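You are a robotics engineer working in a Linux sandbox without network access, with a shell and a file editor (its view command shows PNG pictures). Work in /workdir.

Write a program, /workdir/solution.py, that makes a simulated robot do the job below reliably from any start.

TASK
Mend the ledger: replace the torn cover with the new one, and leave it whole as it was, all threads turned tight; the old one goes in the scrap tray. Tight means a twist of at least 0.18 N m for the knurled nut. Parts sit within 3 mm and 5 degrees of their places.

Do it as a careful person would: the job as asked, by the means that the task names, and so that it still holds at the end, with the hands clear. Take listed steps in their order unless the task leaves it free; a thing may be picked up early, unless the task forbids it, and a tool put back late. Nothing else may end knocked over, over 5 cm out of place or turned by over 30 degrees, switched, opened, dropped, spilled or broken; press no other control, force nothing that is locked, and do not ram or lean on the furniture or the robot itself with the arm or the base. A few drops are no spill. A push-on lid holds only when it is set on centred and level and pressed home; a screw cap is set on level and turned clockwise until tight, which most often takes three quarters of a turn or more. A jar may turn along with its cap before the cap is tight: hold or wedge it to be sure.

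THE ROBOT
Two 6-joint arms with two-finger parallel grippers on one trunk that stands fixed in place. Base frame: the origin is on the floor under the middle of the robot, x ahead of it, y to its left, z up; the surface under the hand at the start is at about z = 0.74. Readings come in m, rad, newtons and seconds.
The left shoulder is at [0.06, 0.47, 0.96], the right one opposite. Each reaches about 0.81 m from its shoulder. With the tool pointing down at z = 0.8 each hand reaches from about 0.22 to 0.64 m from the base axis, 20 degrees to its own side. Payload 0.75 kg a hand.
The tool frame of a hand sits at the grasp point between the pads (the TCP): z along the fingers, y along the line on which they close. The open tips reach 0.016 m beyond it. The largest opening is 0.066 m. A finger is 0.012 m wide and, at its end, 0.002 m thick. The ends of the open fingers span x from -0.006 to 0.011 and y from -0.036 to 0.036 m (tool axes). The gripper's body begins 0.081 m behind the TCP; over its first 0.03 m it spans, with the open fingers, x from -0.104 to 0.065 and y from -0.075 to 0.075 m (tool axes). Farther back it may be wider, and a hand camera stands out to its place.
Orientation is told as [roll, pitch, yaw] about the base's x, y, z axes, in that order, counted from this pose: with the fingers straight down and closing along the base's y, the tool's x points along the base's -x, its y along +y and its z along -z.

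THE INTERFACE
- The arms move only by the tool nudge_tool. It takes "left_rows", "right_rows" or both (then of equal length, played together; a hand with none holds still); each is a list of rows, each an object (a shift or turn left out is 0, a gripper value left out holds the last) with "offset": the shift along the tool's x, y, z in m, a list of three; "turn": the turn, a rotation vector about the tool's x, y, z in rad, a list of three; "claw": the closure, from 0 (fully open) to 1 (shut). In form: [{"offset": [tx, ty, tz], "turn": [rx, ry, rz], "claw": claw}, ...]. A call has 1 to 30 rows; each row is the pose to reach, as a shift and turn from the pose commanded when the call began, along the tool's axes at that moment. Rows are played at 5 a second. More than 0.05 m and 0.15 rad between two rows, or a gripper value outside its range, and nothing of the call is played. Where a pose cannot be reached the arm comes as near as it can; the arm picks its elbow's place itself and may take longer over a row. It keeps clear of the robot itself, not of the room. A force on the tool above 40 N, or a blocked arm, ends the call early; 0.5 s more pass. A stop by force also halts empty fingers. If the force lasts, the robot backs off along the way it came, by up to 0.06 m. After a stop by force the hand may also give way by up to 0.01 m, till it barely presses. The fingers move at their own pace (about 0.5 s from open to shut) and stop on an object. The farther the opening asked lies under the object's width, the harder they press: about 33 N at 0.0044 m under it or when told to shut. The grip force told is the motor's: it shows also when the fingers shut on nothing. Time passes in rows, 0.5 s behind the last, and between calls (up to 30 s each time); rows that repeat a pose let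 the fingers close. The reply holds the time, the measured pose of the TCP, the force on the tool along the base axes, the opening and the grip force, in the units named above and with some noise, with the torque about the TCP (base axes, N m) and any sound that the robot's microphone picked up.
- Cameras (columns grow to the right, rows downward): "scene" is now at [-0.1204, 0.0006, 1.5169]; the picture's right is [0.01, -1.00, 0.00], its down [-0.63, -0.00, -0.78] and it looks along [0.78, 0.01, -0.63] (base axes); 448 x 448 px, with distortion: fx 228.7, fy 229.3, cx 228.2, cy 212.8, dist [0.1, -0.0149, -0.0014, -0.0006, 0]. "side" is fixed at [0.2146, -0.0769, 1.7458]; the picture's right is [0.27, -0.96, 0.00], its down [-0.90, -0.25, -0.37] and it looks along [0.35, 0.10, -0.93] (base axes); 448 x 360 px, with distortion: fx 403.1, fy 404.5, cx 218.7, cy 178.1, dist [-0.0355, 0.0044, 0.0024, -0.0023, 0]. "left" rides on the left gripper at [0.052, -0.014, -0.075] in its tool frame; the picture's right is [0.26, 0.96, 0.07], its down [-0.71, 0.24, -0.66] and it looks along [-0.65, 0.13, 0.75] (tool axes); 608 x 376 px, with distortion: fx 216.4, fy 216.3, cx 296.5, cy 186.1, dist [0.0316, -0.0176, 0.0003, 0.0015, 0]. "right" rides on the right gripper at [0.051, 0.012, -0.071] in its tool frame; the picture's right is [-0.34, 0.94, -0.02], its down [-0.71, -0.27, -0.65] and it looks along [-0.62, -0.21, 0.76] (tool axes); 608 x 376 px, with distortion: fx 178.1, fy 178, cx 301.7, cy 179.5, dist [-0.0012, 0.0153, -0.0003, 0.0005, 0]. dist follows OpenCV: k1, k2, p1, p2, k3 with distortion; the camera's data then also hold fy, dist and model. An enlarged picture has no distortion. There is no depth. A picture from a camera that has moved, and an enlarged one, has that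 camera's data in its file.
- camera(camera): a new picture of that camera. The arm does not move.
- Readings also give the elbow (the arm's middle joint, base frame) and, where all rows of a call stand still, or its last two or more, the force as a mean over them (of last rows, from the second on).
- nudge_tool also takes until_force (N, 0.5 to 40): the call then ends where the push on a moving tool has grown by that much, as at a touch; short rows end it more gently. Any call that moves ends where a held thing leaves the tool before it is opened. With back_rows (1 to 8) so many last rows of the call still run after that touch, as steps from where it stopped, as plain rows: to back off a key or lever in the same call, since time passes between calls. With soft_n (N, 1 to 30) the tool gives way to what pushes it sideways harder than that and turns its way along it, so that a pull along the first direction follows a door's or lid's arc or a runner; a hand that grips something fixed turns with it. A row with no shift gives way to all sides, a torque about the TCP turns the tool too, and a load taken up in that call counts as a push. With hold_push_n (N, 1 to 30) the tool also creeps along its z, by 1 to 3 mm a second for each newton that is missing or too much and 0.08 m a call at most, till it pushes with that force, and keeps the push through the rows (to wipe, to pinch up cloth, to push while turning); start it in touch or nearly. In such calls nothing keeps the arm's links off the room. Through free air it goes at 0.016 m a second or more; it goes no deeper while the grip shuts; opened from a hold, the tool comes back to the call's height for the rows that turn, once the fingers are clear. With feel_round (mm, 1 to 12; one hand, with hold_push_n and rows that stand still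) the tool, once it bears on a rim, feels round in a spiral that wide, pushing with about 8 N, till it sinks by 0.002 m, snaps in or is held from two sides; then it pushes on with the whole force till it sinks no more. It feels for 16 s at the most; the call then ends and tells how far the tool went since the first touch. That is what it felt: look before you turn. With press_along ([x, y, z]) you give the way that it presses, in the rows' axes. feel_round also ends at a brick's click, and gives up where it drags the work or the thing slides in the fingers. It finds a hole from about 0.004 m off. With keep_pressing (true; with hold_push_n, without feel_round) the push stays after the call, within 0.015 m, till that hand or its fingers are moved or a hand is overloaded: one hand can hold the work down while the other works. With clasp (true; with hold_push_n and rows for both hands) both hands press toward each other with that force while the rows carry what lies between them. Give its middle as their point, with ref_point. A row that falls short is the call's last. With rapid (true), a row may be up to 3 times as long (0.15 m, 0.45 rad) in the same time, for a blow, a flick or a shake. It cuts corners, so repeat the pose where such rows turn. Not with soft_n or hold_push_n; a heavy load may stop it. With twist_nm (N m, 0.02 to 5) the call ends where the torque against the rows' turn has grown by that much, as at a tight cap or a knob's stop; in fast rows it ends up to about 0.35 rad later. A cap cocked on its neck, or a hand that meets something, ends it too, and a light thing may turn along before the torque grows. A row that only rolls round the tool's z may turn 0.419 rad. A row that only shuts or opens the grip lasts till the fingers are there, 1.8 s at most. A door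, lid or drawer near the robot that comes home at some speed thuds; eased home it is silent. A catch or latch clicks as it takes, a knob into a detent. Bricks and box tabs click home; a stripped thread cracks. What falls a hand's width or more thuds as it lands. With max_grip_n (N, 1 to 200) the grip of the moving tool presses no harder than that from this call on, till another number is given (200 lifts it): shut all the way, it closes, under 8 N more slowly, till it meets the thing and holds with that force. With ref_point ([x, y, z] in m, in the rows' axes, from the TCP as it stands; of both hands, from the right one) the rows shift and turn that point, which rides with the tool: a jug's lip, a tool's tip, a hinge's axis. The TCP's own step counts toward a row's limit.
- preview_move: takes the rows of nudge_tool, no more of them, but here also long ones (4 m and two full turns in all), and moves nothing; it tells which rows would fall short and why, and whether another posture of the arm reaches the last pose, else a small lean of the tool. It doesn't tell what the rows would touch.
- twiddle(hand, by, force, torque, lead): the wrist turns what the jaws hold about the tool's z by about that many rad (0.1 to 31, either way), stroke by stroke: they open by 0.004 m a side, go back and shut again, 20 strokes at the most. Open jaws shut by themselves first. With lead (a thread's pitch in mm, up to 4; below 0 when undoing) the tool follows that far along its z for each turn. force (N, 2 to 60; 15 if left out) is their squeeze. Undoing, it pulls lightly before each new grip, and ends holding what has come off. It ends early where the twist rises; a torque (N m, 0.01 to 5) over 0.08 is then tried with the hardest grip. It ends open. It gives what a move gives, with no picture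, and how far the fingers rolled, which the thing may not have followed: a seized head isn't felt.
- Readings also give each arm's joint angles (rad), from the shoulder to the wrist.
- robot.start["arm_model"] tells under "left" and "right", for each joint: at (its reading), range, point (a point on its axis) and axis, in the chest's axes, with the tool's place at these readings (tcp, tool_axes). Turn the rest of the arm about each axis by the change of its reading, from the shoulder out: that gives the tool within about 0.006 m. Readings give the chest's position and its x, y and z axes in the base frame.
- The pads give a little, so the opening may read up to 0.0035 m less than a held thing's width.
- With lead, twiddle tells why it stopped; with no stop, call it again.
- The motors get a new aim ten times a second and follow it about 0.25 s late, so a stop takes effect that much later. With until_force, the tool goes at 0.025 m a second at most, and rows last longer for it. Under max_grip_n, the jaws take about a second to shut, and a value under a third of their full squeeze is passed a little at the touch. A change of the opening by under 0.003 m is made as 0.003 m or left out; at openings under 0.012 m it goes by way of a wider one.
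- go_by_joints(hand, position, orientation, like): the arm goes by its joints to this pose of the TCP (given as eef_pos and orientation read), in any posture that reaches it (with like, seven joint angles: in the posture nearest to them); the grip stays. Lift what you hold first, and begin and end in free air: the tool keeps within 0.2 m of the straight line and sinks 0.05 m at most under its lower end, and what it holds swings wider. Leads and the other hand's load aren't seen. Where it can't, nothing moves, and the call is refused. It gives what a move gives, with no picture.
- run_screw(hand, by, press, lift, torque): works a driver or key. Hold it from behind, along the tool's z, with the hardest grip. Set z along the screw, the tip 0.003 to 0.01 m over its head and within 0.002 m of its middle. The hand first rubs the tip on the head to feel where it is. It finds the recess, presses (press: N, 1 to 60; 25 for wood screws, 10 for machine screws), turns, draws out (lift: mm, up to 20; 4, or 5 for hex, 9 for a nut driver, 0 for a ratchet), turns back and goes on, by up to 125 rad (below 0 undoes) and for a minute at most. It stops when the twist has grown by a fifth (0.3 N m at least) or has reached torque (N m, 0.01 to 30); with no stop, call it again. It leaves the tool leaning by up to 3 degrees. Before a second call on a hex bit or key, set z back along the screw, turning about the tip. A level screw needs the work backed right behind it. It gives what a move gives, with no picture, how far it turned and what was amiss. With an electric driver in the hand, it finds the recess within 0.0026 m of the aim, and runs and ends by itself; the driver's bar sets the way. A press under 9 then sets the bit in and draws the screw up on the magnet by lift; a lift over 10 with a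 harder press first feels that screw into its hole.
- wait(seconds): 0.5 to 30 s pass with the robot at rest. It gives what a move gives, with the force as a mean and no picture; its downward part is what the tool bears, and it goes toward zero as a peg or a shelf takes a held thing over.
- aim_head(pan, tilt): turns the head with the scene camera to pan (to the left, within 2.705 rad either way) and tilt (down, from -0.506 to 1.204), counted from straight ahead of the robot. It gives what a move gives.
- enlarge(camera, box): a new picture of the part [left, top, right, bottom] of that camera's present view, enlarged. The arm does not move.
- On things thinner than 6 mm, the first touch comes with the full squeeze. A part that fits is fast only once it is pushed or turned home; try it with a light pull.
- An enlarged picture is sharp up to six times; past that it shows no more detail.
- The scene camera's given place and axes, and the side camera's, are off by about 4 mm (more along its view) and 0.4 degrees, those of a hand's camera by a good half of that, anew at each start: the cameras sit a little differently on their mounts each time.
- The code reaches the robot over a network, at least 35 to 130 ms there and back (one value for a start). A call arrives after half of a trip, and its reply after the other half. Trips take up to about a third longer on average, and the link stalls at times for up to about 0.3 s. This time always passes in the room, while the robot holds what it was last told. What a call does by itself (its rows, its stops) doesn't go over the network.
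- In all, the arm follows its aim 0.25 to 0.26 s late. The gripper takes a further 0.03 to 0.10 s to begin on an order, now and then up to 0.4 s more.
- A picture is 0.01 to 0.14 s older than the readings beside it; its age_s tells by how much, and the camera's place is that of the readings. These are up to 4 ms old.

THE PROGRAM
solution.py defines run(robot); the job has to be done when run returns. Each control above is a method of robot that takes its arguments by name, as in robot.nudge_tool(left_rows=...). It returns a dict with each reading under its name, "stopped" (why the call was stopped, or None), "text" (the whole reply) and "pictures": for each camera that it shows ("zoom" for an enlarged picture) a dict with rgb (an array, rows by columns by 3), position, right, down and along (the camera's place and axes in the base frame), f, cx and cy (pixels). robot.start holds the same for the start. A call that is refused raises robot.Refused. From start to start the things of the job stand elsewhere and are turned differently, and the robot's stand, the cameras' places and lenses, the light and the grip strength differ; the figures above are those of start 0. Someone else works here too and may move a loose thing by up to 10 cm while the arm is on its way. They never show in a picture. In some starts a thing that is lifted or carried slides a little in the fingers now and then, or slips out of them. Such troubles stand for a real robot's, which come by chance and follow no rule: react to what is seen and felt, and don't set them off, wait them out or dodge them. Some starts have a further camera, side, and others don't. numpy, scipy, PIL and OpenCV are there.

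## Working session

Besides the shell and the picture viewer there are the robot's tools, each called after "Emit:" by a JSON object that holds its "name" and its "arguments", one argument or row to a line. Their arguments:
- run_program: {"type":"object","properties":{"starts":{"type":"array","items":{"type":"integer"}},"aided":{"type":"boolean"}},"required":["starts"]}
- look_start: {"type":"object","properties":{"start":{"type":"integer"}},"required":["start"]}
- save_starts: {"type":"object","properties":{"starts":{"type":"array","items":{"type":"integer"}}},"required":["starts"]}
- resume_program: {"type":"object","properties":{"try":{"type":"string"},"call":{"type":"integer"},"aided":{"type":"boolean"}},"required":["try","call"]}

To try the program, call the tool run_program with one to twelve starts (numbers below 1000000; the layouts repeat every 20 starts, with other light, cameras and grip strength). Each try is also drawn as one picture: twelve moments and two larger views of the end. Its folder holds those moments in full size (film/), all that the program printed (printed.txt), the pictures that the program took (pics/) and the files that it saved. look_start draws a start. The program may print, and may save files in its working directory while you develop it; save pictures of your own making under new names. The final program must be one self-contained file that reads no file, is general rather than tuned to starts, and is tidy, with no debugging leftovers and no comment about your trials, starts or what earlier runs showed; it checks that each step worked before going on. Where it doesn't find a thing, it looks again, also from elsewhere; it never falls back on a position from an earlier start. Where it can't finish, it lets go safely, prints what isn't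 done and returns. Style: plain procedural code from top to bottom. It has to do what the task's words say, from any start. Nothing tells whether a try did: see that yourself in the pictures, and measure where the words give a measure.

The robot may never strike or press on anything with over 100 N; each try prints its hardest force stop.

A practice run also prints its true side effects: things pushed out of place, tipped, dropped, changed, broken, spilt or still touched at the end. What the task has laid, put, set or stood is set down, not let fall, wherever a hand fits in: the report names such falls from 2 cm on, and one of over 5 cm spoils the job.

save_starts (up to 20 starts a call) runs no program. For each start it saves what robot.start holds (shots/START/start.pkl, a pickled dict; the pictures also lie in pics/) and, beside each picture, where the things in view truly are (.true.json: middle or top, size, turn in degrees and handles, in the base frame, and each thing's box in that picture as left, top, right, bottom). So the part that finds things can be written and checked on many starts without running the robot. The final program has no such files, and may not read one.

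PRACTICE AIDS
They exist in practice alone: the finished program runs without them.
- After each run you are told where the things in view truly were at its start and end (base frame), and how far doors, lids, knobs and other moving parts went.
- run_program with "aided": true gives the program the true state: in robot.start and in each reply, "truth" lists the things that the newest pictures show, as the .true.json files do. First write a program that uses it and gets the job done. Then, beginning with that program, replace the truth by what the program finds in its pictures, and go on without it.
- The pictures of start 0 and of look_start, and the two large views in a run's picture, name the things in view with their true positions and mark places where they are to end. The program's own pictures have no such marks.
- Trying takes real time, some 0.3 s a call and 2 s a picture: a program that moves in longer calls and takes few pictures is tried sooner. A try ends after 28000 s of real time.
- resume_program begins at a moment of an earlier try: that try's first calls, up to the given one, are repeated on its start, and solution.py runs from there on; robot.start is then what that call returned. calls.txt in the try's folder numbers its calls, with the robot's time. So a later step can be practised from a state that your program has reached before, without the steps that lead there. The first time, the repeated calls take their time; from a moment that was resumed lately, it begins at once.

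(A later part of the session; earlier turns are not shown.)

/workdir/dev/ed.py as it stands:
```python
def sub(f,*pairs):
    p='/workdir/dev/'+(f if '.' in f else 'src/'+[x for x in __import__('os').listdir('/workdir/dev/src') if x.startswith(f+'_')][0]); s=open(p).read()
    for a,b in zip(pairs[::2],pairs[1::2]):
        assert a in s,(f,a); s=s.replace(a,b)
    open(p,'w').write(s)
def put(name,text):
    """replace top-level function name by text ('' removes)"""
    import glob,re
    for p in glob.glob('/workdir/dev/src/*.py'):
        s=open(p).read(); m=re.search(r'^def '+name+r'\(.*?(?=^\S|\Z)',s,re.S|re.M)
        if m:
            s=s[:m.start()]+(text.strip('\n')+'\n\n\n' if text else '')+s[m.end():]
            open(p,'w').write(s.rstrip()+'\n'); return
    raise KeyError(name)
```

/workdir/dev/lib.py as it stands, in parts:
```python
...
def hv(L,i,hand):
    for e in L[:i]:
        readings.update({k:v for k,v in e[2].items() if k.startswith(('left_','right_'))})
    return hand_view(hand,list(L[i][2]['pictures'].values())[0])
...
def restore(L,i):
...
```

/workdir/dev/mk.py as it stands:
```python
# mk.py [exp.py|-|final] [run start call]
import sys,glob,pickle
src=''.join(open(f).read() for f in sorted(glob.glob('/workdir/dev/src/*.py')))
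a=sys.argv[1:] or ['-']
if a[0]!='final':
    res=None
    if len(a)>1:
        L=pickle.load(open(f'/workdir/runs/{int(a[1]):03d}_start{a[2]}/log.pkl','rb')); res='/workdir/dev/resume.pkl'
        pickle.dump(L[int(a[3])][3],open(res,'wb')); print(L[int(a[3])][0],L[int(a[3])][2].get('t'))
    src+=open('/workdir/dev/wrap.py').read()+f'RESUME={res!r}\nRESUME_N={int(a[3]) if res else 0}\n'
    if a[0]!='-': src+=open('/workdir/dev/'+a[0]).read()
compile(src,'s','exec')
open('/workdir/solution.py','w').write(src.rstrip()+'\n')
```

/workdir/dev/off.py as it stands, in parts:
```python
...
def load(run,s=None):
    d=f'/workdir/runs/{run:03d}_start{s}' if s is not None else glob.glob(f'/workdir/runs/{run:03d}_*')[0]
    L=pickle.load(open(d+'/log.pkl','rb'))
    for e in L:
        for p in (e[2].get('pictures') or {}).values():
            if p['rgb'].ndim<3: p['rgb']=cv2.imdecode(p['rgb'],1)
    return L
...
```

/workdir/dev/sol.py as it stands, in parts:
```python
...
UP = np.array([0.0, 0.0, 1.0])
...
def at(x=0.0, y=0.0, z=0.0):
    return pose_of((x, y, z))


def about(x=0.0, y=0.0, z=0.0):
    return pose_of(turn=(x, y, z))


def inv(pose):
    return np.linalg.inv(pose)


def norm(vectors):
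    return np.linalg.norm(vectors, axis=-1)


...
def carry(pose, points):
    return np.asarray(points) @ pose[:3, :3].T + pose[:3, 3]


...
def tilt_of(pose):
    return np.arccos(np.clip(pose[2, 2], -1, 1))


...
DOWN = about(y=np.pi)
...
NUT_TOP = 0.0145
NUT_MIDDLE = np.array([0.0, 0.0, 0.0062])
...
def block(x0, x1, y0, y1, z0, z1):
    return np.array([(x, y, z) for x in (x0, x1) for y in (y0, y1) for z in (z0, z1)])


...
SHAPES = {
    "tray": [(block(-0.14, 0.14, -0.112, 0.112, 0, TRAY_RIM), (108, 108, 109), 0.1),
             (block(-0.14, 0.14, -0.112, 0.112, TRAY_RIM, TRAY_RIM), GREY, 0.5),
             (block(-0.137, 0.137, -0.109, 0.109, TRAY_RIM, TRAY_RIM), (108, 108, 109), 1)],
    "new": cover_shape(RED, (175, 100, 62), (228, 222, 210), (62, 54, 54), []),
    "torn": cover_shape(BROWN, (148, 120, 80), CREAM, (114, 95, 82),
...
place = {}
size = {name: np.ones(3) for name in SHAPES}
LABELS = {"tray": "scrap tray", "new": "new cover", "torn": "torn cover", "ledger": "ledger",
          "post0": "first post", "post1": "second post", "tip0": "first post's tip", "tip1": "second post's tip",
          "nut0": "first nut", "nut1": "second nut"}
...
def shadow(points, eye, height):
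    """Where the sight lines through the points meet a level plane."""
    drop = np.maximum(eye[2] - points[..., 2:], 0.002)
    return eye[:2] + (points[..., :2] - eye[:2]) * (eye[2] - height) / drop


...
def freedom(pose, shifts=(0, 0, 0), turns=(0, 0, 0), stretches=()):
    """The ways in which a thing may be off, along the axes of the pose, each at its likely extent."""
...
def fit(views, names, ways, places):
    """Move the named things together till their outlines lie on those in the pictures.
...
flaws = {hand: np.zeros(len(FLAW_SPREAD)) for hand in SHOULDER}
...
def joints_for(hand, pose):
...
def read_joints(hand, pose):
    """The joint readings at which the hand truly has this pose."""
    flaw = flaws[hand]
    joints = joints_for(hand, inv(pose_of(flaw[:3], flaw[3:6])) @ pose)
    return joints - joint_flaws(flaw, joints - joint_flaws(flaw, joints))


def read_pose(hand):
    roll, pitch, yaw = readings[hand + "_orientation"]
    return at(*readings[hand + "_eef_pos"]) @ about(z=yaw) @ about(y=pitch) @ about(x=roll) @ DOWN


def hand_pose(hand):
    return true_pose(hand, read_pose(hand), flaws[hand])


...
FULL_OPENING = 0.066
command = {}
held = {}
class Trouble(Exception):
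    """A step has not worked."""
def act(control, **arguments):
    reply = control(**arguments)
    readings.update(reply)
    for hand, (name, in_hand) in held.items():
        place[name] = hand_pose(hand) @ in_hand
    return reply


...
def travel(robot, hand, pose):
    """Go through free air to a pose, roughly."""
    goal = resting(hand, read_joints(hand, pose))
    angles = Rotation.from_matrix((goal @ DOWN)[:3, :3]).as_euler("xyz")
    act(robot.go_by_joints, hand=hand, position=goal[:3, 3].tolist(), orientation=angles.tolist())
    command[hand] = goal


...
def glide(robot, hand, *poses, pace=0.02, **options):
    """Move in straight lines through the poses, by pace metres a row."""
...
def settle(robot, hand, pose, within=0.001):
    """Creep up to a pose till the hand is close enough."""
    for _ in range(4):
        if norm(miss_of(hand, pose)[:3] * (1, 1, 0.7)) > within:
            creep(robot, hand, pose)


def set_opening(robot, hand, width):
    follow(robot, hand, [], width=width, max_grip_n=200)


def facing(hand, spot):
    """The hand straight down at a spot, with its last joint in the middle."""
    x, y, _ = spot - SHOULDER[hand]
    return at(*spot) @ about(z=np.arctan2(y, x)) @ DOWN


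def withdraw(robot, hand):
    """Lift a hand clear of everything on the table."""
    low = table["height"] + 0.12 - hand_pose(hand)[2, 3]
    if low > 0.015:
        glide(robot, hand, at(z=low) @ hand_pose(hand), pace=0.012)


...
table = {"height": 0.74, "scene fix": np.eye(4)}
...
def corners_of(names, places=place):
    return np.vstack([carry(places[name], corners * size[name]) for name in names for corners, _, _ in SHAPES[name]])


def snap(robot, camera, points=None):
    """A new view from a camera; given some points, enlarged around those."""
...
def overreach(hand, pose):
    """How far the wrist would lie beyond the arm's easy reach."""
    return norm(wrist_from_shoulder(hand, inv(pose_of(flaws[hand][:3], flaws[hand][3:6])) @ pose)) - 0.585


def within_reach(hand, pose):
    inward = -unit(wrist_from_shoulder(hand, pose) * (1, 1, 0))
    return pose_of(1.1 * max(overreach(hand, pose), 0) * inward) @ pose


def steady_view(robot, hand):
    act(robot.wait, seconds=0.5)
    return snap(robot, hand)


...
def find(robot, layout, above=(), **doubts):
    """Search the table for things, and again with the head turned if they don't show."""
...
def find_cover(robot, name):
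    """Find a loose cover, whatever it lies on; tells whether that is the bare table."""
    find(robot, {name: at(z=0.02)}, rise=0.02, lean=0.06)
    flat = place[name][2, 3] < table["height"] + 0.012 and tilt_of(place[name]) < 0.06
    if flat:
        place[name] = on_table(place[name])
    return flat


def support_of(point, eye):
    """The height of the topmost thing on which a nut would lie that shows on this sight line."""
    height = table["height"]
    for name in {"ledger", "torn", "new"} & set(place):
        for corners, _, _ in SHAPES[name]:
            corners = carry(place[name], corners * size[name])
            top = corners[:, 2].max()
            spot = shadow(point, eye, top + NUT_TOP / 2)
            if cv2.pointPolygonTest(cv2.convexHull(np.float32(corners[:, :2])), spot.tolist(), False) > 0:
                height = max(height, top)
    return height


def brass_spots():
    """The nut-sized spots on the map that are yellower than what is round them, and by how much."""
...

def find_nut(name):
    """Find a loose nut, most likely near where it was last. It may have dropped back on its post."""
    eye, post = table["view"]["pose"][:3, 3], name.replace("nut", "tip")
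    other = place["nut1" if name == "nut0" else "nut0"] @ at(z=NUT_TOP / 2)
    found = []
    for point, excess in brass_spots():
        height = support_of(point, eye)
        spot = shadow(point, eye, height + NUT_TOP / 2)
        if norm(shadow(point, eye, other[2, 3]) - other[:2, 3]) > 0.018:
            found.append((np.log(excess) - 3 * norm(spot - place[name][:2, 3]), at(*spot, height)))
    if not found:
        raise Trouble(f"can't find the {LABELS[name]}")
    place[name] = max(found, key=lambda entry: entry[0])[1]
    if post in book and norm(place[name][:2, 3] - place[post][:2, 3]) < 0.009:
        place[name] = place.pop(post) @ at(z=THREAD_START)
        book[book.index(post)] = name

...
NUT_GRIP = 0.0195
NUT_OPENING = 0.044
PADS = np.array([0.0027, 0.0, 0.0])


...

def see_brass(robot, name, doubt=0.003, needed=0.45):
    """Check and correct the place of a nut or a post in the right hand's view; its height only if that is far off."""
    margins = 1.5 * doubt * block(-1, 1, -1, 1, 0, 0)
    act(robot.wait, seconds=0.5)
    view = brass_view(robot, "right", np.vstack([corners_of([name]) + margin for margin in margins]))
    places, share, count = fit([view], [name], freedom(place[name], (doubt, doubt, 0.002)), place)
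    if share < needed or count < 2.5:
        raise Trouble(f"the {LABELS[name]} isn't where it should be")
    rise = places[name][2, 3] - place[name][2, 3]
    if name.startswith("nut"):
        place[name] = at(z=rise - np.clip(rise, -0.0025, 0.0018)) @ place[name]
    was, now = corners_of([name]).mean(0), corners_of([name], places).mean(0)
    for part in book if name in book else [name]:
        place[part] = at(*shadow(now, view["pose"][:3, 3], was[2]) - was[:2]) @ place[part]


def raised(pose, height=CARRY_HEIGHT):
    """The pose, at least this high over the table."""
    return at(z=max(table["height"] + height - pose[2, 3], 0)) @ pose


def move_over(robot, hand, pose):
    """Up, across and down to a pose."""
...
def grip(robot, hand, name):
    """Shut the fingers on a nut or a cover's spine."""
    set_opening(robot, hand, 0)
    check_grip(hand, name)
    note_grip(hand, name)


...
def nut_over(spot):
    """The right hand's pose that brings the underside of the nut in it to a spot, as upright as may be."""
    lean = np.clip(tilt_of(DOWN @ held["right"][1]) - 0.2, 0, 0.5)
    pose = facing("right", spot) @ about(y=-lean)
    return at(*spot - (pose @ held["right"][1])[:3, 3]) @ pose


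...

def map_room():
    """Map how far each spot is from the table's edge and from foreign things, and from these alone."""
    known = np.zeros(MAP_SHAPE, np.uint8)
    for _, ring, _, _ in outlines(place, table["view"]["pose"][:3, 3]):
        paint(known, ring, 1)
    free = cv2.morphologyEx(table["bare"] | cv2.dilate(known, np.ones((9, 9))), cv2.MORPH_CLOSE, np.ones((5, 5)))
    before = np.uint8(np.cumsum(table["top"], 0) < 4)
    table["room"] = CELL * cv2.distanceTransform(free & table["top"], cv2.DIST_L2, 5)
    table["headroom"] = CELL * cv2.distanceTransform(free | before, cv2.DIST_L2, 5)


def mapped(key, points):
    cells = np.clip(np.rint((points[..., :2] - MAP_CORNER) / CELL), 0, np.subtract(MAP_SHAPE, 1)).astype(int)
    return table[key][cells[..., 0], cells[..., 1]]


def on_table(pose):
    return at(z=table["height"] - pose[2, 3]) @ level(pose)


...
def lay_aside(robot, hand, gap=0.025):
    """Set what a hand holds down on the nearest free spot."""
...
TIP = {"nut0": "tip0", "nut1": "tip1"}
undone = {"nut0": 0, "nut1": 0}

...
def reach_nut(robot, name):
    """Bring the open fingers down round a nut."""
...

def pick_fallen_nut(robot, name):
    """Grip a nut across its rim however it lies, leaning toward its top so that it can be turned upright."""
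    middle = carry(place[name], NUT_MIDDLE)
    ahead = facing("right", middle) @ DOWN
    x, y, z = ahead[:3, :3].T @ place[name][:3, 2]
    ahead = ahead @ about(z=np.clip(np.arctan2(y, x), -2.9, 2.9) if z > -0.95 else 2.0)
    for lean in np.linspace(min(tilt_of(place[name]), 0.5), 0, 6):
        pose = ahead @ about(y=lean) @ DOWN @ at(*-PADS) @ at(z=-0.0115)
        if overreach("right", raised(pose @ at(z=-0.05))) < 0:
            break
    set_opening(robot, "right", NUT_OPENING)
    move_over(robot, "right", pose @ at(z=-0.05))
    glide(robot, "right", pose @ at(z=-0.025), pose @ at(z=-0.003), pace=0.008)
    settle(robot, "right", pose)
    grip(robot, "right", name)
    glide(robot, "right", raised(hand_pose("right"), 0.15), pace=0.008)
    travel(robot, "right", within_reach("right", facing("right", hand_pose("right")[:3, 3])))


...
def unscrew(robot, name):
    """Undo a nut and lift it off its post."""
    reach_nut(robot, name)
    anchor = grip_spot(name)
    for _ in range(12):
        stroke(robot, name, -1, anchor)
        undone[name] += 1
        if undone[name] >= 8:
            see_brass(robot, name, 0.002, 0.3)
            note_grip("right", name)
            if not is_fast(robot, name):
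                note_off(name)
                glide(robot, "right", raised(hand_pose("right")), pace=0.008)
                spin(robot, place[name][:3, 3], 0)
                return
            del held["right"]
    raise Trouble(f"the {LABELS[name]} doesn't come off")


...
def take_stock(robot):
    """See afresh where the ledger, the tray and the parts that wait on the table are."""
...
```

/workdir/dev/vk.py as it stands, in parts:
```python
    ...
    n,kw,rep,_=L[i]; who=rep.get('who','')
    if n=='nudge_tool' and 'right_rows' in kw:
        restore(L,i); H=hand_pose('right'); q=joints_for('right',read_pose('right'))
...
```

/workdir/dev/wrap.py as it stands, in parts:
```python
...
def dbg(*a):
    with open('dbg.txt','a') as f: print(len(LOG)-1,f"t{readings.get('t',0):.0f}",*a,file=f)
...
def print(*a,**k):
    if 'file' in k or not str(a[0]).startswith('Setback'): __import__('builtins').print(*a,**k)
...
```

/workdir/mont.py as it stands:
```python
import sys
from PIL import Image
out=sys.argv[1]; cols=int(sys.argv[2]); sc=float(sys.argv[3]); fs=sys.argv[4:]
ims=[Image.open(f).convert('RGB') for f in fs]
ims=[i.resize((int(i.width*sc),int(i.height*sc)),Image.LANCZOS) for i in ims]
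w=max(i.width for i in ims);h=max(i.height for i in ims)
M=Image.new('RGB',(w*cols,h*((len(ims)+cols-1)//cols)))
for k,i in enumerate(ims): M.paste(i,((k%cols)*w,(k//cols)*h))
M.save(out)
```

```bash
cd /workdir/dev; grep -E '^(58[5-9]|59[0-9]|60[0-9]|61[0-5]) ' /workdir/runs/034_start17/dbg.txt | grep -v -E 'ledger\+|tray' | cut -c1-150; grep -E '^(39[0-9]|4[0-9][0-9]) ' /workdir/runs/034_start18/dbg.txt | grep -v -E 'ledger\+|tray'| cut -c1-150; python v.py 34 17 586 594 | cut -c1-220; python v.py 34 18 404 418 | cut -c1-200;  cd ../runs; python ../mont.py ../pics/a.png 4 1.5 034_start17/fits/0594* 034_start18/fits/04{0,1,4,5}*_{tip,nut}*; ls 034_start18/fits/04{0,1,4,5}*_{tip,nut}*
```

```text
594 t834   fit nut1 0.00 14 d [0. 0. 0.] [0. 0. 0.] -> [ 398.9 -376.4  739.9] 0.0 0.0
594 t834 TROUBLE the second nut isn't where it should be attempt>put_nut_on>set_nut_on>pick_nut>reach_nut>see_brass
597 t839 STEP put_nut_on nut1
611 t851   fit nut1 0.88 14 d [-2.6  1.9 -1. ] [0. 0. 0.] -> [ 364.6 -338.8  738.9] 0.0 0.0
404 t561   fit nut0 0.84 14 d [-0.3  0.5 -1.1] [0. 0. 0.] -> [ 327.2 -300.6  735.1] 0.0 0.0
410 t571   fit tip0 0.79 6 d [-0.9  0.5  0.3] [ 0.  0. -0.] -> [ 385.4 -229.6  783.5] -26.7 0.0
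417 t580   fit nut0 0.27 8 d [ 0.6  0.7 -0.1] [-0.  0. -0.] -> [ 392.3 -225.7  840. ] 2.9 0.4
417 t580 TROUBLE the first nut isn't where it should be attempt>put_nut_on>set_nut_on>see_brass
426 t594 STEP put_nut_on nut0
442 t611   fit nut0 0.83 14 d [-1.6 -0.3 -1.3] [0. 0. 0.] -> [ 365.6 -313.3  735. ] 0.0 0.0
449 t621   fit tip0 0.69 6 d [-0.8  0.9  0.3] [ 0.  0. -0.] -> [ 385.7 -229.2  783.4] -26.8 0.0
456 t630   fit nut0 0.27 8 d [ 0.6 -0.1 -0.1] [-0. -0. -0.] -> [ 391.8 -226.4  841.3] 2.7 0.7
456 t630 TROUBLE the first nut isn't where it should be attempt>put_nut_on>set_nut_on>see_brass
465 t644 STEP put_nut_on nut0
479 t657   fit nut0 0.79 14 d [-1.6  1.2 -1.2] [0. 0. 0.] -> [ 345.8 -303.9  735. ] 0.0 0.0
486 t667   fit tip0 0.75 6 d [-1.2  0.1  0.2] [ 0.  0. -0.] -> [ 384.9 -229.7  783.4] -26.7 0.0
493 t676   fit nut0 0.38 8 d [0.8 0.8 0.4] [ 0. -0. -0.] -> [ 391.5 -226.   840.8] 2.9 0.4
495 t678   fit tip0 0.80 5 d [0.1 0.3 0.3] [ 0.  0. -0.] -> [ 385.2 -229.5  783.4] -26.7 0.0
    586 TRUE back [ 477 -106  765 -112    0] new  [ 476 -106  776 -112    0] knur [ 396 -141  792    0    0] knur [ 390 -372  745    0    0] torn [523 221 749 119   0] scra [518 233 741 -61   0]
590 reach_nut>set_opening r [ 282.5 -516.3 1041.3] F [0 2 1] Mz -0.11 w 44.5 
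591 move_over>travel r [ 396.3 -378.8  870.9] F [-8 -4  0] Mz 0.06 w 44.5 
592 move_over>glide r [ 397.6 -377.5  791.8] F [2 0 4] Mz -0.02 w 44.5 
    592 TRUE knur [ 356 -334  745    0    0]
    404 TRUE back [ 473 -205  760 -117    0] new  [ 473 -205  771 -117    0] knur [ 331 -304  739    0    0] knur [ 311 -105  739    0    0] torn [463 156 744  60   0] scra [ 465  159  736 -119    0]
405 reach_nut>glide r [ 324.5 -304.4  757. ] F [-4 -5  4] Mz 0.05 w 44.5 
406 settle>creep r [ 329.5 -299.2  755. ] F [-1 -1  3] Mz 0.03 w 44.5 
407 grip>set_opening r [ 329.2 -299.2  754.8] F [-1 -1  0] Mz 0.03 w 25.2 
408 move_over>glide r [ 393.5 -226.9  857.7] F [-8 -6  0] Mz -0.03 w 25.2 
    408 TRUE knur [ 396 -232  842    0    1]
411 set_nut_on>glide r [ 407.3 -238.7  819.4] F [0 0 2] Mz 0.09 w 25.2 
    411 TRUE knur [ 409 -244  804    0    2]
412 touch_down>glide r [ 408.7 -239.2  806.4] F [1 1 2] Mz 0.03 w 25.2 
    412 TRUE knur [ 411 -244  791    0    1] knur [ 311 -105  739    0    0]
413 touch_down>creep r [ 409.8 -238.7  802.3] F [-4 -4 10] Mz 0.12 w 25.2 
    413 TRUE knur [ 412 -244  786    0    1]
414 set_nut_on>touch_down r [ 409.3 -239.2  802.4] F [-1 -2 -1] Mz 0.04 w 25.2 
415 set_nut_on>glide r [ 394.2 -224.2  858.8] F [ 0 -1 -6] Mz 0.02 w 25.2 
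    415 TRUE knur [ 397 -229  843    0    1]
418 let_go>set_opening l [ 279.4  515.9 1036.4] F [1 0 1] Mz 0.01 w 47.3 
034_start18/fits/0404_nut0.jpg
034_start18/fits/0410_tip0.jpg
034_start18/fits/0417_nut0.jpg
034_start18/fits/0442_nut0.jpg
034_start18/fits/0449_tip0.jpg
034_start18/fits/0456_nut0.jpgTraceback (most recent call last):
  File "/workdir/runs/../mont.py", line 4, in <module>
    ims=[Image.open(f).convert('RGB') for f in fs]
         ~~~~~~~~~~^^^
    fp = builtins.open(filename, "rb")
FileNotFoundError: [Errno 2] No such file or directory: '034_start18/fits/040*_tip*'
ls: cannot access '034_start18/fits/040*_tip*': No such file or directory
ls: cannot access '034_start18/fits/045*_tip*': No such file or directory
```

View /workdir/pics/a.png

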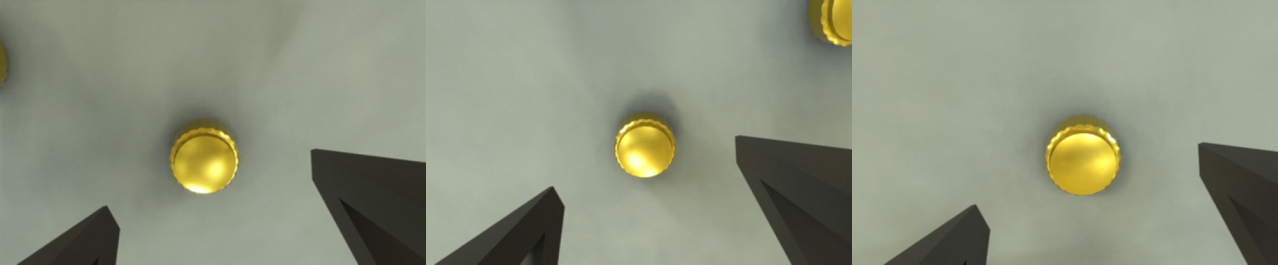

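```bash
cd /workdir/runs; ls 034_start18/pics | grep -E '^(417|456|493)'; ls 034_start18/pics | sed -n '1,3p'; cd ../dev; cat lib.py; python - <<'E'
from lib import *
L=load(34,18)
ims=[]
for i in (417,456,493):
    p=L[i][2]['pictures']['zoom']; im=p['rgb'] if p['rgb'].ndim==3 else cv2.imdecode(p['rgb'],1)
    f=cv2.imread(f'/workdir/runs/034_start18/fits/{i:04d}_nut0.jpg')[...,::-1]
    ims.append(np.vstack([cv2.resize(im,(405,250)),cv2.resize(f,(405,250))]))
cv2.imwrite('/workdir/pics/a.png',np.hstack(ims)[...,::-1])
E
```

```text
000_left.json
000_left.png
000_right.json
import glob,pickle,time,sys
src=''.join(open(f).read() for f in sorted(glob.glob('/workdir/dev/src/*.py')))
open('/workdir/dev/sol.py','w').write(src)
sys.dont_write_bytecode=True
import sol
from sol import *
from off import load,pics,mont,Image
np.set_printoptions(precision=4,suppress=True,linewidth=200)
def true_places(T,sizes=True):
    g=lambda n:[t for t in T if t['name']==n]
    out={}
    s=(g('torn cover')+g('new cover'))[0]['size'][1]/0.225
    if sizes:
        for n in size: size[n]=np.ones(3)*s
    for n,k in(('torn cover','torn'),('new cover','new')):
        for t in g(n): out[k]=at(*t['centre'])@about(z=np.radians(t['yaw']+90))@at(0,-0.064*s,-0.008*s)
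    for t in g('back board'): out['ledger']=at(*t['centre'])@about(z=np.radians(t['yaw']+90))@at(0,-0.064*s,-t['size'][2]/2)
    for i,t in enumerate(sorted(g('knurled nut'),key=lambda t:t['centre'][0])): out[f'nut{i}']=at(*t['centre'])@at(z=-0.0075*s)
    for t in g('scrap tray'):
        if 'top' in t:
            out['tray']=at(*t['top'])@at(z=-0.004)@about(z=np.radians(t['yaw']+90))
            if sizes: size['tray']=np.array([t['size'][1]/0.274,t['size'][0]/0.218,1])
    return out
def draw(view,names,places=None,sc=2,span=3):
    places=place if places is None else places
    im=np.clip(np.exp(view['tone'])-15,0,255); im[view['clear']<.5]+=(0,0,50); im=cv2.resize(np.clip(im,0,255).astype(np.uint8),None,fx=sc,fy=sc,interpolation=cv2.INTER_CUBIC)
    e=expected_edges(view,names,places)
    if len(e['point']):
        g,f=match_edges(view,e,span)
        for p,gg,ff in zip(pixels(view,e['point']),g,f):
            cv2.circle(im,tuple((((p+.5)*sc-.5)*16).astype(int)),18,(0,255,0) if ff and abs(gg)<1 else (0,120,255) if ff else (255,0,255),-1,cv2.LINE_AA,4)
    return im
def hv(L,i,hand):
    for e in L[:i]:
        readings.update({k:v for k,v in e[2].items() if k.startswith(('left_','right_'))})
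    return hand_view(hand,list(L[i][2]['pictures'].values())[0])
def rgb(view):
    im=np.clip(np.exp(view['tone'])-15,0,255); im[view['clear']<.5]+=(0,0,60); return im
def restore(L,i):
    for e in L[:i+1]:
        readings.update({k:v for k,v in e[2].items() if k.startswith(('left_','right_'))})
    st=L[i][3] or L[i-1][3]
    for k,v in st.items():
        g=getattr(sol,k)
        if isinstance(g,list): g[:]=v
        else:
            if k!='table': g.clear()
            g.update(v)
def wire(view,names,places=None,sc=1):
    places=place if places is None else places
    im=cv2.resize(np.clip(rgb(view),0,255).astype(np.uint8),None,fx=sc,fy=sc,interpolation=cv2.INTER_CUBIC)
    for n,ring,_,_ in outlines({n:places[n] for n in names},view['pose'][:3,3]):
        cv2.polylines(im,[(((pixels(view,ring)+.5)*sc-.5)*16).astype(np.int32)],True,(0,255,255),1,cv2.LINE_AA,4)
    return im
```

View /workdir/pics/a.png

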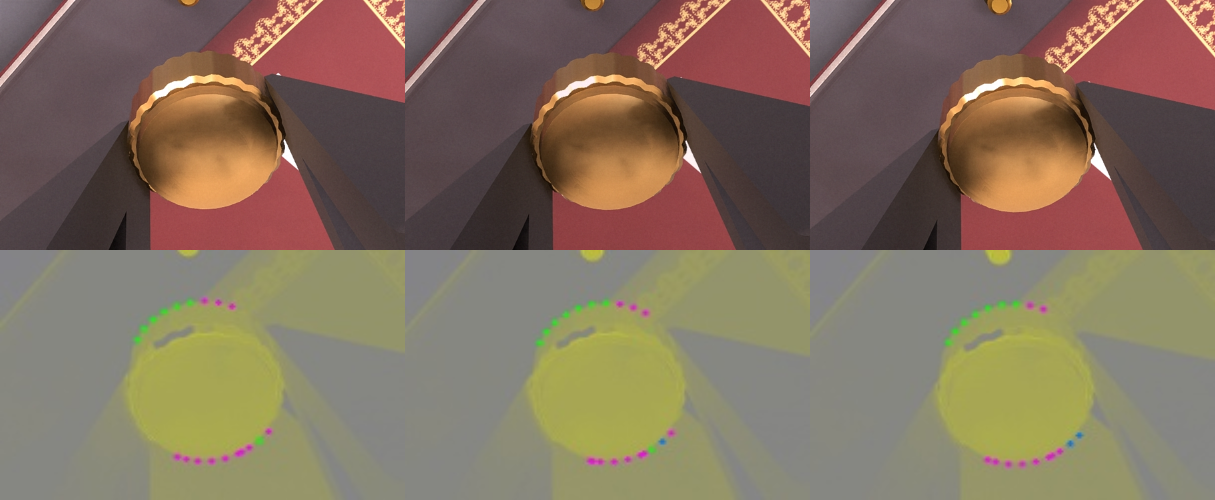

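```bash
cd /workdir/dev; cat > t11.py <<'E'
from lib import *
import collections
V={'cur':lambda t:(t@np.float32([.5,.5,-1]))[...,None]*np.float32([1,1,-2])/3,
   'gb':lambda t:(t@np.float32([0,1,-1]))[...,None]*np.float32([0,1,-1])/2,
   'gb2':lambda t:(t@np.float32([0,1,-1]))[...,None]*np.float32([.2,.6,-.8]),
   'chroma':lambda t:t-t.mean(-1,keepdims=True)}
R=collections.defaultdict(list)
for run,s in [(34,18),(34,14),(34,15),(34,16),(34,17),(34,19),(34,4),(34,5),(31,2),(31,7),(31,8),(31,9),(31,10),(31,11),(31,13)]:
    L=load(run,s); k=0
    for i,(nm,kw,rep,_) in enumerate(L):
        who=rep.get('who','')
        if not who.endswith('brass_view>snap'): continue
        f=glob.glob(f'/workdir/runs/{run:03d}_start{s}/fits/{i:04d}_*'); name=f[0].split('_')[-1][:-4]
        kind=who.split('>')[-4]+' '+name[:-1]
        if kind.startswith('wind_up'):
            k+=1
            if k%5: continue
        restore(L,i-1); v0=hv(L,i,'right'); row=[]
        for key,fn in V.items():
            v=dict(v0); v['tone']=5+fn(v0['tone'])
            for q in('tone','clear'): v[q]=cv2.resize(v[q],None,fx=1/3,fy=1/3,interpolation=cv2.INTER_AREA)
            v['focal'],v['middle']=v['focal']/3,(v['middle']-1)/3
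            pl,sh,c=fit([v],[name],freedom(place[name],(.003,.003,.002)),place)
            was,now=corners_of([name]).mean(0),corners_of([name],pl).mean(0)
            row.append([sh,*(shadow(now,v['pose'][:3,3],was[2])-was[:2])*1e3])
        R[kind].append((run,s,i,np.array(row)))
pickle.dump(dict(R),open('t11.pkl','wb'))
for kind,rows in R.items():
    a=np.array([r[3] for r in rows]); d=norm(a[:,:,1:]-np.median(a[:,:,1:],1,keepdims=True))
    print(kind,len(a),'min',a[:,:,0].min(0).round(2),'p10',np.percentile(a[:,:,0],10,axis=0).round(2),'med',np.median(a[:,:,0],0).round(2),'dev',d.mean(0).round(2),d.max(0).round(1))
E
time python t11.py
```

```text
reach_nut nut 125 min [0. 0. 0. 0.] p10 [0.8  0.55 0.8  0.84] med [0.91 0.72 0.88 0.91] dev [0.01 0.15 0.01 0.01] [0.  0.4 0.1 0. ]
wind_up nut 86 min [0.73 0.4  0.65 0.73] p10 [0.85 0.52 0.79 0.86] med [0.94 0.79 0.91 0.94] dev [0.01 0.08 0.01 0.01] [0.  0.3 0.1 0. ]
unscrew nut 17 min [0.86 0.6  0.8  0.86] p10 [0.97 0.65 0.91 0.97] med [1.   0.84 1.   1.  ] dev [0.01 0.03 0.01 0.01] [0.  0.1 0.  0. ]
see_post post 36 min [0.6  0.35 0.58 0.6 ] p10 [0.63 0.49 0.62 0.64] med [0.73 0.61 0.74 0.75] dev [0.01 0.04 0.01 0.02] [0.  0.1 0.1 0. ]
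lower_new_cover post 17 min [0.67 0.5  0.67 0.67] p10 [0.77 0.57 0.77 0.79] med [1.   0.69 1.   1.  ] dev [0.01 0.02 0.01 0.01] [0. 0. 0. 0.]
set_nut_on tip 70 min [0.63 0.53 0.62 0.63] p10 [0.71 0.63 0.73 0.71] med [0.82 0.78 0.88 0.82] dev [0.04 0.07 0.06 0.05] [0.4 0.4 0.5 0.4]
set_nut_on nut 36 min [0.27 0.53 0.74 0.74] p10 [0.65 0.6  0.8  0.78] med [0.87 0.78 0.9  0.91] dev [0.03 0.05 0.01 0.01] [0.3 0.2 0.1 0.1]
put_nut_on nut 30 min [0.7  0.37 0.66 0.74] p10 [0.82 0.43 0.8  0.86] med [0.93 0.78 0.91 0.93] dev [0.01 0.11 0.02 0.01] [0.  0.4 0.1 0. ]
comes_free nut 14 min [0.8  0.41 0.84 0.8 ] p10 [0.89 0.48 0.89 0.89] med [0.98 0.85 0.94 0.98] dev [0.01 0.06 0.01 0.01] [0.  0.3 0.1 0. ]
real	0m58.082s
user	1m44.604s
sys	0m0.464s
```

```bash
cd /workdir/dev; cp -r src src_bak34; python - <<'E'
from ed import *
put('brass_view','''
def brass_view(robot, points):
    """A close view from the right hand that shows only hues, which the glints on brass hardly change."""
    act(robot.wait, seconds=0.5)
    view = snap(robot, "right", points)
    view["tone"] += 5 - view["tone"].mean(-1, keepdims=True)
    for key in ("tone", "clear"):
        view[key] = cv2.resize(view[key], None, fx=1 / 3, fy=1 / 3, interpolation=cv2.INTER_AREA)
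    view["focal"], view["middle"] = view["focal"] / 3, (view["middle"] - 1) / 3
    return view
''')
sub('h','''    act(robot.wait, seconds=0.5)
    view = brass_view(robot, "right", np''','''    view = brass_view(robot, np''','doubt=0.003, needed=0.45):','doubt=0.003):','share < needed or count < 2.5','share < 0.42 or count < 2.5','- 0.2, 0, 0.5)','- 0.2, 0, LEAN)','NUT_OPENING = 0.044\n','NUT_OPENING = 0.044\nLEAN = 0.65\n')
sub('j','0.002, 0.3)','0.002)')
put('support_of','')
put('find_nut','''
def find_nut(name):
    """Find a loose nut on the table or on what lies there, most likely near where it was last."""
    eye = table["view"]["pose"][:3, 3]
    other = carry(place["nut1" if name == "nut0" else "nut0"], NUT_MIDDLE)
    heights = table["height"] + np.linspace(0.06, 0, 61)
    found = []
    for point, excess in brass_spots():
        line = np.array([(*shadow(point, eye, height + NUT_TOP / 2), height) for height in heights])
        spot = line[np.argmax(height_under(line, ["ledger", "torn", "new"]) >= heights)]
        if norm(shadow(point, eye, other[2]) - other[:2]) > 0.018:
            found.append((np.log(excess) - 3 * norm(spot - place[name][:3, 3]), at(*spot)))
    if not found:
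        raise Trouble(f"can't find the {LABELS[name]}")
    place[name] = max(found, key=lambda entry: entry[0])[1]
''')
sub('i','def map_room():','''def height_under(points, names):
    """The height of the topmost of these things, or of the table, under each point."""
    heights = np.full(len(points), table["height"])
    for name in names:
        local = carry(inv(place[name]), points) / size[name]
        for corners, _, _ in SHAPES[name]:
            inside = ((local > corners.min(0)) & (local < corners.max(0)))[:, :2].all(1)
            heights = np.maximum(heights, inside * carry(place[name], corners * size[name])[:, 2].max())
    return heights


def map_room():''')
put('pick_fallen_nut','''
def rim_grasp(name):
    """The grasp across a fallen nut's rim that leans most toward its top, with room for the hand."""
    over, axis = facing("right", carry(place[name], NUT_MIDDLE)), place[name][:3, 2]
    others = [other for other in place if other != name]
    found = []
    for roll in np.linspace(-2.9, 2.9, 59):
        for lean in np.linspace(0, LEAN, 6):
            pose = over @ about(z=roll) @ about(y=lean) @ at(*-PADS) @ at(z=-0.012)
            hull = carry(pose, HAND_HULL)
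            ground = height_under(hull, others) + 0.1 * (mapped("headroom", hull) < 0.01)
            lack = np.maximum(np.r_[ground - hull[:, 2], overreach("right", raised(pose, 0.13))], 0).sum()
            askew = abs(pose[:3, 1] @ axis)
            found.append((30 * lack + 5 * askew + tilt_of(DOWN @ inv(pose) @ place[name]) + 0.02 * abs(roll), pose))
    return min(found, key=lambda entry: entry[0])[1]


def turn_nut_up(robot, name):
    """Carry a fallen nut to the open table and turn it toward upright, so that it tips on to its next side."""
    pose = rim_grasp(name)
    set_opening(robot, "right", NUT_OPENING)
    move_over(robot, "right", at(z=0.04) @ pose)
    glide(robot, "right", at(z=0.02) @ pose, at(z=0.003) @ pose, pace=0.008)
    settle(robot, "right", pose)
    grip(robot, "right", name)
    glide(robot, "right", raised(pose, 0.15), pace=0.008)
    travel(robot, "right", within_reach("right", facing("right", hand_pose("right")[:3, 3])))
    lay_aside(robot, "right", 0.13)
''')
sub('j','undone = {','''
# Points on the outside of the open fingers and of the gripper's body, in the tool's frame.
HAND_HULL = np.vstack([block(-0.008, 0.013, -0.027, 0.027, 0.012, 0), block(-0.013, 0.018, -0.045, 0.045, -0.005, -0.02),
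                       block(-0.016, 0.021, -0.062, 0.062, -0.03, -0.04), block(-0.11, -0.09, -0.04, 0.04, -0.075, -0.1)])
undone = {''')
sub('i','''    place[name] = on_table(place[name])
''','')
E
cat > x8.py <<'E'
def tnut(name):
    t=min([t for t in TRUTH['t'] if t['name']=='knurled nut'],key=lambda t:norm(np.array(t['centre'])-place[name][:3,3])); return np.array(t['centre']),t['yaw'],t.get('tilt')
def shots(robot,name):
    set_opening(robot,'right',FULL_OPENING)
    c=carry(place[name],NUT_MIDDLE)
    for a in (-2.1,2.1,0):
        move_over(robot,'right',facing('right',c+.05*UP)@about(z=a)); act(robot.wait,seconds=.5)
        snap(robot,'right',c+block(-.035,.035,-.035,.035,0,0)); dbg('RES shot',c,*tnut(name))
def experiment(robot):
    name='nut0'; take_stock(robot); map_room(); reach_nut(robot,name); off=carry(place[name],(0,0,.0075))-tnut(name)[0]
    def flip(): place[name]=place[name]@at(*NUT_MIDDLE)@about(y=np.pi)@at(*-NUT_MIDDLE)
    def truly():
        withdraw(robot,'right'); a=place[name][:3,2]; dbg('RES lies',np.degrees(tilt_of(place[name])),*tnut(name)); place[name]=at(*tnut(name)[0]+off)@about(z=np.arctan2(a[1],a[0]))@about(y=np.radians(tnut(name)[2]))@at(z=-.0075)
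    for pretend in (1,1,0,0):
        if pretend: flip()
        turn_nut_up(robot,name)
        if pretend: flip()
        truly(); shots(robot,name)
E
python mk.py x8.py 31 7 348
```

```text
nudge_tool 477.9
```

Emit:
{"name": "resume_program", "arguments": {
  "try": "031_start7",
  "call": 348,
  "aided": true
}}

```text
start 7: the program ran to its end; ended at 524 s after 37 calls; force stops 0; side effects: ar nut0 is still touched; picture: runs/035_start7/film.png
truly, at the start (base frame, m): back board middle [0.436, -0.129, 0.759], turned -78.0 degrees; page section middle [0.437, -0.131, 0.739], turned -78.0 degrees; page section middle [0.437, -0.131, 0.748], turned -78.0 degrees; page section middle [0.437, -0.131, 0.757], turned -78.0 degrees; new cover middle [0.456, -0.306, 0.738], turned -81.0 degrees; knurled nut middle [0.387, -0.206, 0.787], turned -146.0 degrees; knurled nut middle [0.512, -0.179, 0.786], turned 20.0 degrees; torn cover middle [0.436, -0.129, 0.77], turned -78.0 degrees; scrap tray top [0.489, 0.216, 0.734], turned -89.0 degrees; scrap tray middle [0.489, 0.216, 0.746], turned -89.0 degrees; guide card middle [0.414, 0.466, 0.786], turned -93.0 degrees
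truly, at the end (base frame, m): back board middle [0.435, -0.131, 0.759], turned -79.0 degrees; page section middle [0.436, -0.133, 0.739], turned -79.0 degrees; page section middle [0.436, -0.133, 0.748], turned -79.0 degrees; page section middle [0.436, -0.133, 0.757], turned -79.0 degrees; new cover middle [0.436, -0.132, 0.77], turned -79.0 degrees; knurled nut middle [0.46, -0.442, 0.818], turned 100.0 degrees; knurled nut middle [0.549, -0.452, 0.738], turned -81.0 degrees; torn cover middle [0.489, 0.2, 0.742], turned 91.0 degrees; scrap tray top [0.489, 0.216, 0.734], turned -89.0 degrees; guide card middle [0.416, 0.504, 0.786], turned -93.0 degrees; guide card middle [0.419, 0.542, 0.786], turned -93.0 degrees; guide card middle [0.414, 0.466, 0.786], turned -93.0 degrees; guide card middle [0.421, 0.579, 0.786], turned -93.0 degrees; guide card middle [0.423, 0.617, 0.786], turned -93.0 degrees; guide card middle [0.426, 0.655, 0.786], turned -93.0 degrees; guide stand middle [0.421, 0.579, 0.744], turned -93.0 degrees
Refused('row 1 steps farther than a row can; nothing moved')
```

```bash
cd /workdir/dev; tail -3 ../runs/035_start7/dbg.txt | cut -c1-500; python v.py 35 7 372 386 | cut -c1-150; python - <<'E'
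from lib import *
L=load(35,7)
for e in L[-8:]: print(e[0],e[2].get('right_joint angles'),e[2].get('right_orientation'))
print(L[-1][2]['text'][:400])
print([(j['range']) for j in load(34,4)[0][2]['arm_model']['right']['joints']])
E
```

```text
368 t495   fit nut0 0.86 14 d [-1.7  3.  -0.9] [0. 0. 0.] -> [ 448.7 -436.8  736.5] 0.0 0.0
384 t524 EXC Refused('row 1 steps farther than a row can; nothing moved') [('act', 'reply = control(**arguments)'), ('f', 'r=getattr(s._r,n)(**kw)'), ('call', 'return self._answer()'), ('_answer', 'raise Refused(got["refused"])')]
384 t524 END real 32 cpu 5
372 turn_nut_up>set_opening r [ 452.5 -436.6  756.4] F [4 1 0] Mz -0.02 w 44.5 
    372 TRUE back [ 435 -131  759  -79    0] new  [ 436 -132  770  -79    0] knur [ 460 -443  738    0    0] knur [ 549 -452  738    0    0] torn [489
373 withdraw>glide r [ 452.2 -437.1  856.1] F [ 0 -1 -6] Mz 0.14 w 44.5 
374 move_over>travel r [ 458.3 -437.   870.7] F [-14  -1   1] Mz 0.06 w 44.5 
375 move_over>glide r [ 459.9 -436.8  792.4] F [-12  -1   4] Mz 0.05 w 44.5 
376 turn_nut_up>glide r [ 459.9 -436.4  755. ] F [-12  -1   4] Mz 0.02 w 44.5 
377 settle>creep r [ 458.9 -435.3  752.5] F [-5  0  4] Mz -0.08 w 44.5 
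378 settle>creep r [ 458.6 -435.9  752.7] F [-10   0   5] Mz -0.1 w 44.5 
379 settle>creep r [ 458.5 -435.8  752.8] F [-11   0   7] Mz 0.05 w 44.5 
380 settle>creep r [ 458.6 -435.8  752.7] F [1 0 4] Mz -0.11 w 44.5 
381 grip>set_opening r [ 458.9 -435.5  752.8] F [6 1 1] Mz 0.06 w 26.2 
382 turn_nut_up>glide r [ 457.6 -434.7  885.1] F [ 0  0 -6] Mz -0.03 w 26.2 
    382 TRUE knur [ 459 -442  870    0    1]
383 turn_nut_up>travel r [ 458.  -433.4  881.1] F [11  0 -3] Mz -0.01 w 26.2 
    383 TRUE knur [ 465 -440  861    0   37]
384 move_over>glide r [ 446.1 -433.5  839.8] F [1 0 3] Mz -0.05 w 26.2 
    384 TRUE knur [ 460 -442  818    0   70] knur [ 549 -452  738    0    0]
nudge_tool [0.059, 0.977, 0.0, 1.216, 0.028, 1.564, 0.03] [0.005, 0.616, 0.023]
nudge_tool [0.061, 0.979, 0.0, 1.215, 0.021, 1.567, 0.03] [0.0, 0.618, 0.024]
nudge_tool [0.061, 0.979, 0.0, 1.213, 0.023, 1.571, 0.037] [-0.005, 0.619, 0.016]
nudge_tool [0.061, 0.981, 0.0, 1.211, 0.021, 1.571, 0.035] [-0.005, 0.619, 0.016]
nudge_tool [0.061, 0.979, 0.0, 1.211, 0.023, 1.569, 0.035] [-0.004, 0.618, 0.017]
nudge_tool [0.061, 0.731, 0.0, 1.206, 0.024, 1.822, 0.024] [0.009, 0.618, 0.037]
go_by_joints [0.059, 0.314, 0.0, 1.796, 0.033, 1.011, 0.021] [0.03, -0.021, 0.021]
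nudge_tool [0.063, 0.18, 0.0, 2.346, 0.218, 0.017, -0.161] [0.043, -0.599, -0.009]
t: 523.5
left_eef_pos: [0.3052, 0.5061, 1.0296]
left_orientation: [-0.066, 0.0, 0.204]
left_ft_force: [-0.2, -2.1, -3.5]
left_moment: [0.09, -0.1, 0.07]
left_gripper_width: 0.0405
left_grasp_force: 0.1
left_joint angles: [-0.199, -0.363, 0.0, 2.042, 0.066, 1.463, -0.003]
left_elbow: [0.0101, 0.46, 1.2622]
right_eef_pos: [0.4576, -0.4442, 0.8351]
right_orientation: [0.043, -0.599, -0.009]
right_ft_Traceback (most recent call last):
  File "<stdin>", line 5, in <module>
KeyError: 'joints'
```

```bash
cd /workdir/dev; python - <<'E'
from lib import *
L=load(35,7)
t=L[-1][2]['text']; print(t[t.find('head'):]); print([ (np.round(r['offset'],3),np.round(r['turn'],2)) for r in L[-1][1]['right_rows']][-3:],len(L[-1][1]['right_rows']))
for run,ss in((30,[12,0,1,3,6]),(31,[2,7,8,9,10,11,13]),(34,[14,15,16,17,18,19,4,5])):
  for s in ss:
    L=load(run,s); o=[]
    for h in('right','left'):
        q=[(e[2][h+'_joint angles'][5],e[2]['who'].split('>')[2 if e[2]['who'].count('>')>1 else -1]) for e in L[1:] if h+'_joint angles' in e[2]]
        q4=max(abs(e[2][h+'_joint angles'][4]) for e in L[1:] if h+'_joint angles' in e[2])
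        o+=[*min(q),q4]
    print(s,o)
print({k:(v if k!='x' else 0) for k,v in L[0][2]['arm_model']['right'].items() if k=='range'} or [j['range'] for j in list(L[0][2]['arm_model']['right'].values())[0]])
E
```

```text
head pan, tilt: [-0.002, 0.901]
[(array([ 0.026, -0.007,  0.083]), array([-0.01, -0.57,  0.  ])), (array([ 0.019, -0.007,  0.093]), array([-0.01, -0.59,  0.  ])), (array([ 0.02 , -0.008,  0.108]), array([-0.01, -0.59,  0.  ]))] 15
12 [0.557, 'lower_new_cover', 0.609, 0.148, 'lay_in_tray', 1.766]
0 [0.555, 'lift_cover', 0.768, 0.176, 'lay_in_tray', 1.353]
1 [0.504, 'set_nut_on', 0.796, 0.094, 'lay_in_tray', 2.039]
3 [0.482, 'lift_cover', 0.864, 0.564, 'lay_in_tray', 1.075]
6 [0.536, 'set_nut_on', 0.73, -0.061, 'lay_in_tray', 0.716]
2 [0.267, 'lift_cover', 0.913, 0.719, 'lay_in_tray', 0.841]
7 [0.309, 'lift_cover', 1.049, 0.293, 'lay_in_tray', 1.442]
8 [0.569, 'set_nut_on', 0.775, 0.365, 'lay_in_tray', 1.564]
9 [0.564, 'lift_cover', 0.86, 0.609, 'lay_in_tray', 0.969]
10 [0.518, 'set_nut_on', 0.782, 0.799, 'calibrate', 0.571]
11 [0.476, 'set_nut_on', 0.625, 0.223, 'lay_in_tray', 1.236]
13 [0.625, 'set_nut_on', 0.808, 0.337, 'lay_in_tray', 1.873]
14 [0.599, 'set_nut_on', 0.623, 0.18, 'lay_in_tray', 0.59]
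15 [0.534, 'lower_new_cover', 0.56, 0.267, 'lay_in_tray', 1.075]
16 [0.492, 'set_nut_on', 0.634, 0.126, 'lay_in_tray', 2.587]
17 [0.525, 'set_nut_on', 0.726, 0.67, 'lay_in_tray', 0.846]
18 [0.501, 'set_nut_on', 0.845, 0.04, 'lay_in_tray', 0.583]
19 [0.794, 'calibrate', 0.609, 0.284, 'lay_in_tray', 2.302]
4 [0.62, 'lift_cover', 0.733, 0.351, 'lay_in_tray', 1.71]
5 [0.454, 'lift_cover', 0.97, 0.471, 'lay_in_tray', 1.218]
{'range': [[-3.05433, 3.05433], [-1.81514, 1.22173], [0.0, 0.0], [0.03491, 3.10669], [-3.05433, 3.05433], [-1.8326, 2.19911], [-3.05433, 3.05433]]}
```

```bash
cd /workdir/dev; python - <<'E'
from lib import *
L=load(35,7); restore(L,384)
j=joints_for('right',read_pose('right')); print(j, joints_for('right',command['right']))
print(flaws['right'][6:14])
for dq in (0,):
    print(hand_pose('right')[:3,3], read_pose('right')[:3,3], command['right'][:3,3])
class R:
    def nudge_tool(s,**k):
        for r in k['right_rows']: print(np.round(r['offset'],3),np.round(r['turn'],2))
        raise SystemExit
in_hand=held['right'][1]; pose=nut_over(place['nut0'][:3,3]); pose=at(z=table["height"] - corners_of(['nut0'], {'nut0': pose @ in_hand})[:, 2].min()) @ pose
print(pose[:3,3]); 
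for z in np.linspace(.08,0,9): print(read_joints('right',at(z=z)@pose))
E
```

```text
[ 0.0639  0.179   2.3456  0.1117  0.0167 -0.0515] [ 0.057   0.389   2.3697  3.1134  0.2594 -3.0631]
[ 0.0118  0.0058  0.0045 -0.0272  0.0282 -0.0406 -0.0007  0.0001]
[ 0.4461 -0.4335  0.8398] [ 0.4576 -0.4442  0.8351] [ 0.4599 -0.4458  0.7768]
[ 0.4452 -0.4336  0.7648]
[ 0.0563  0.1614  2.4006  2.9317  0.0485 -2.879 ]
[ 0.0565  0.1961  2.4046  3.012   0.0865 -2.9594]
[ 0.0567  0.2316  2.4073  3.0517  0.1243 -2.9993]
[ 0.0569  0.2679  2.4087  3.0754  0.1618 -3.0231]
[ 0.0572  0.305   2.4087  3.0909  0.1987 -3.0388]
[ 0.0574  0.3426  2.4073  3.1019  0.2348 -3.05  ]
[ 0.0576  0.3807  2.4046  3.1101  0.2701 -3.0582]
[ 0.0578  0.4192  2.4005  3.1163  0.3044 -3.0646]
[ 0.058   0.458   2.395   3.1213  0.3378 -3.0697]
```

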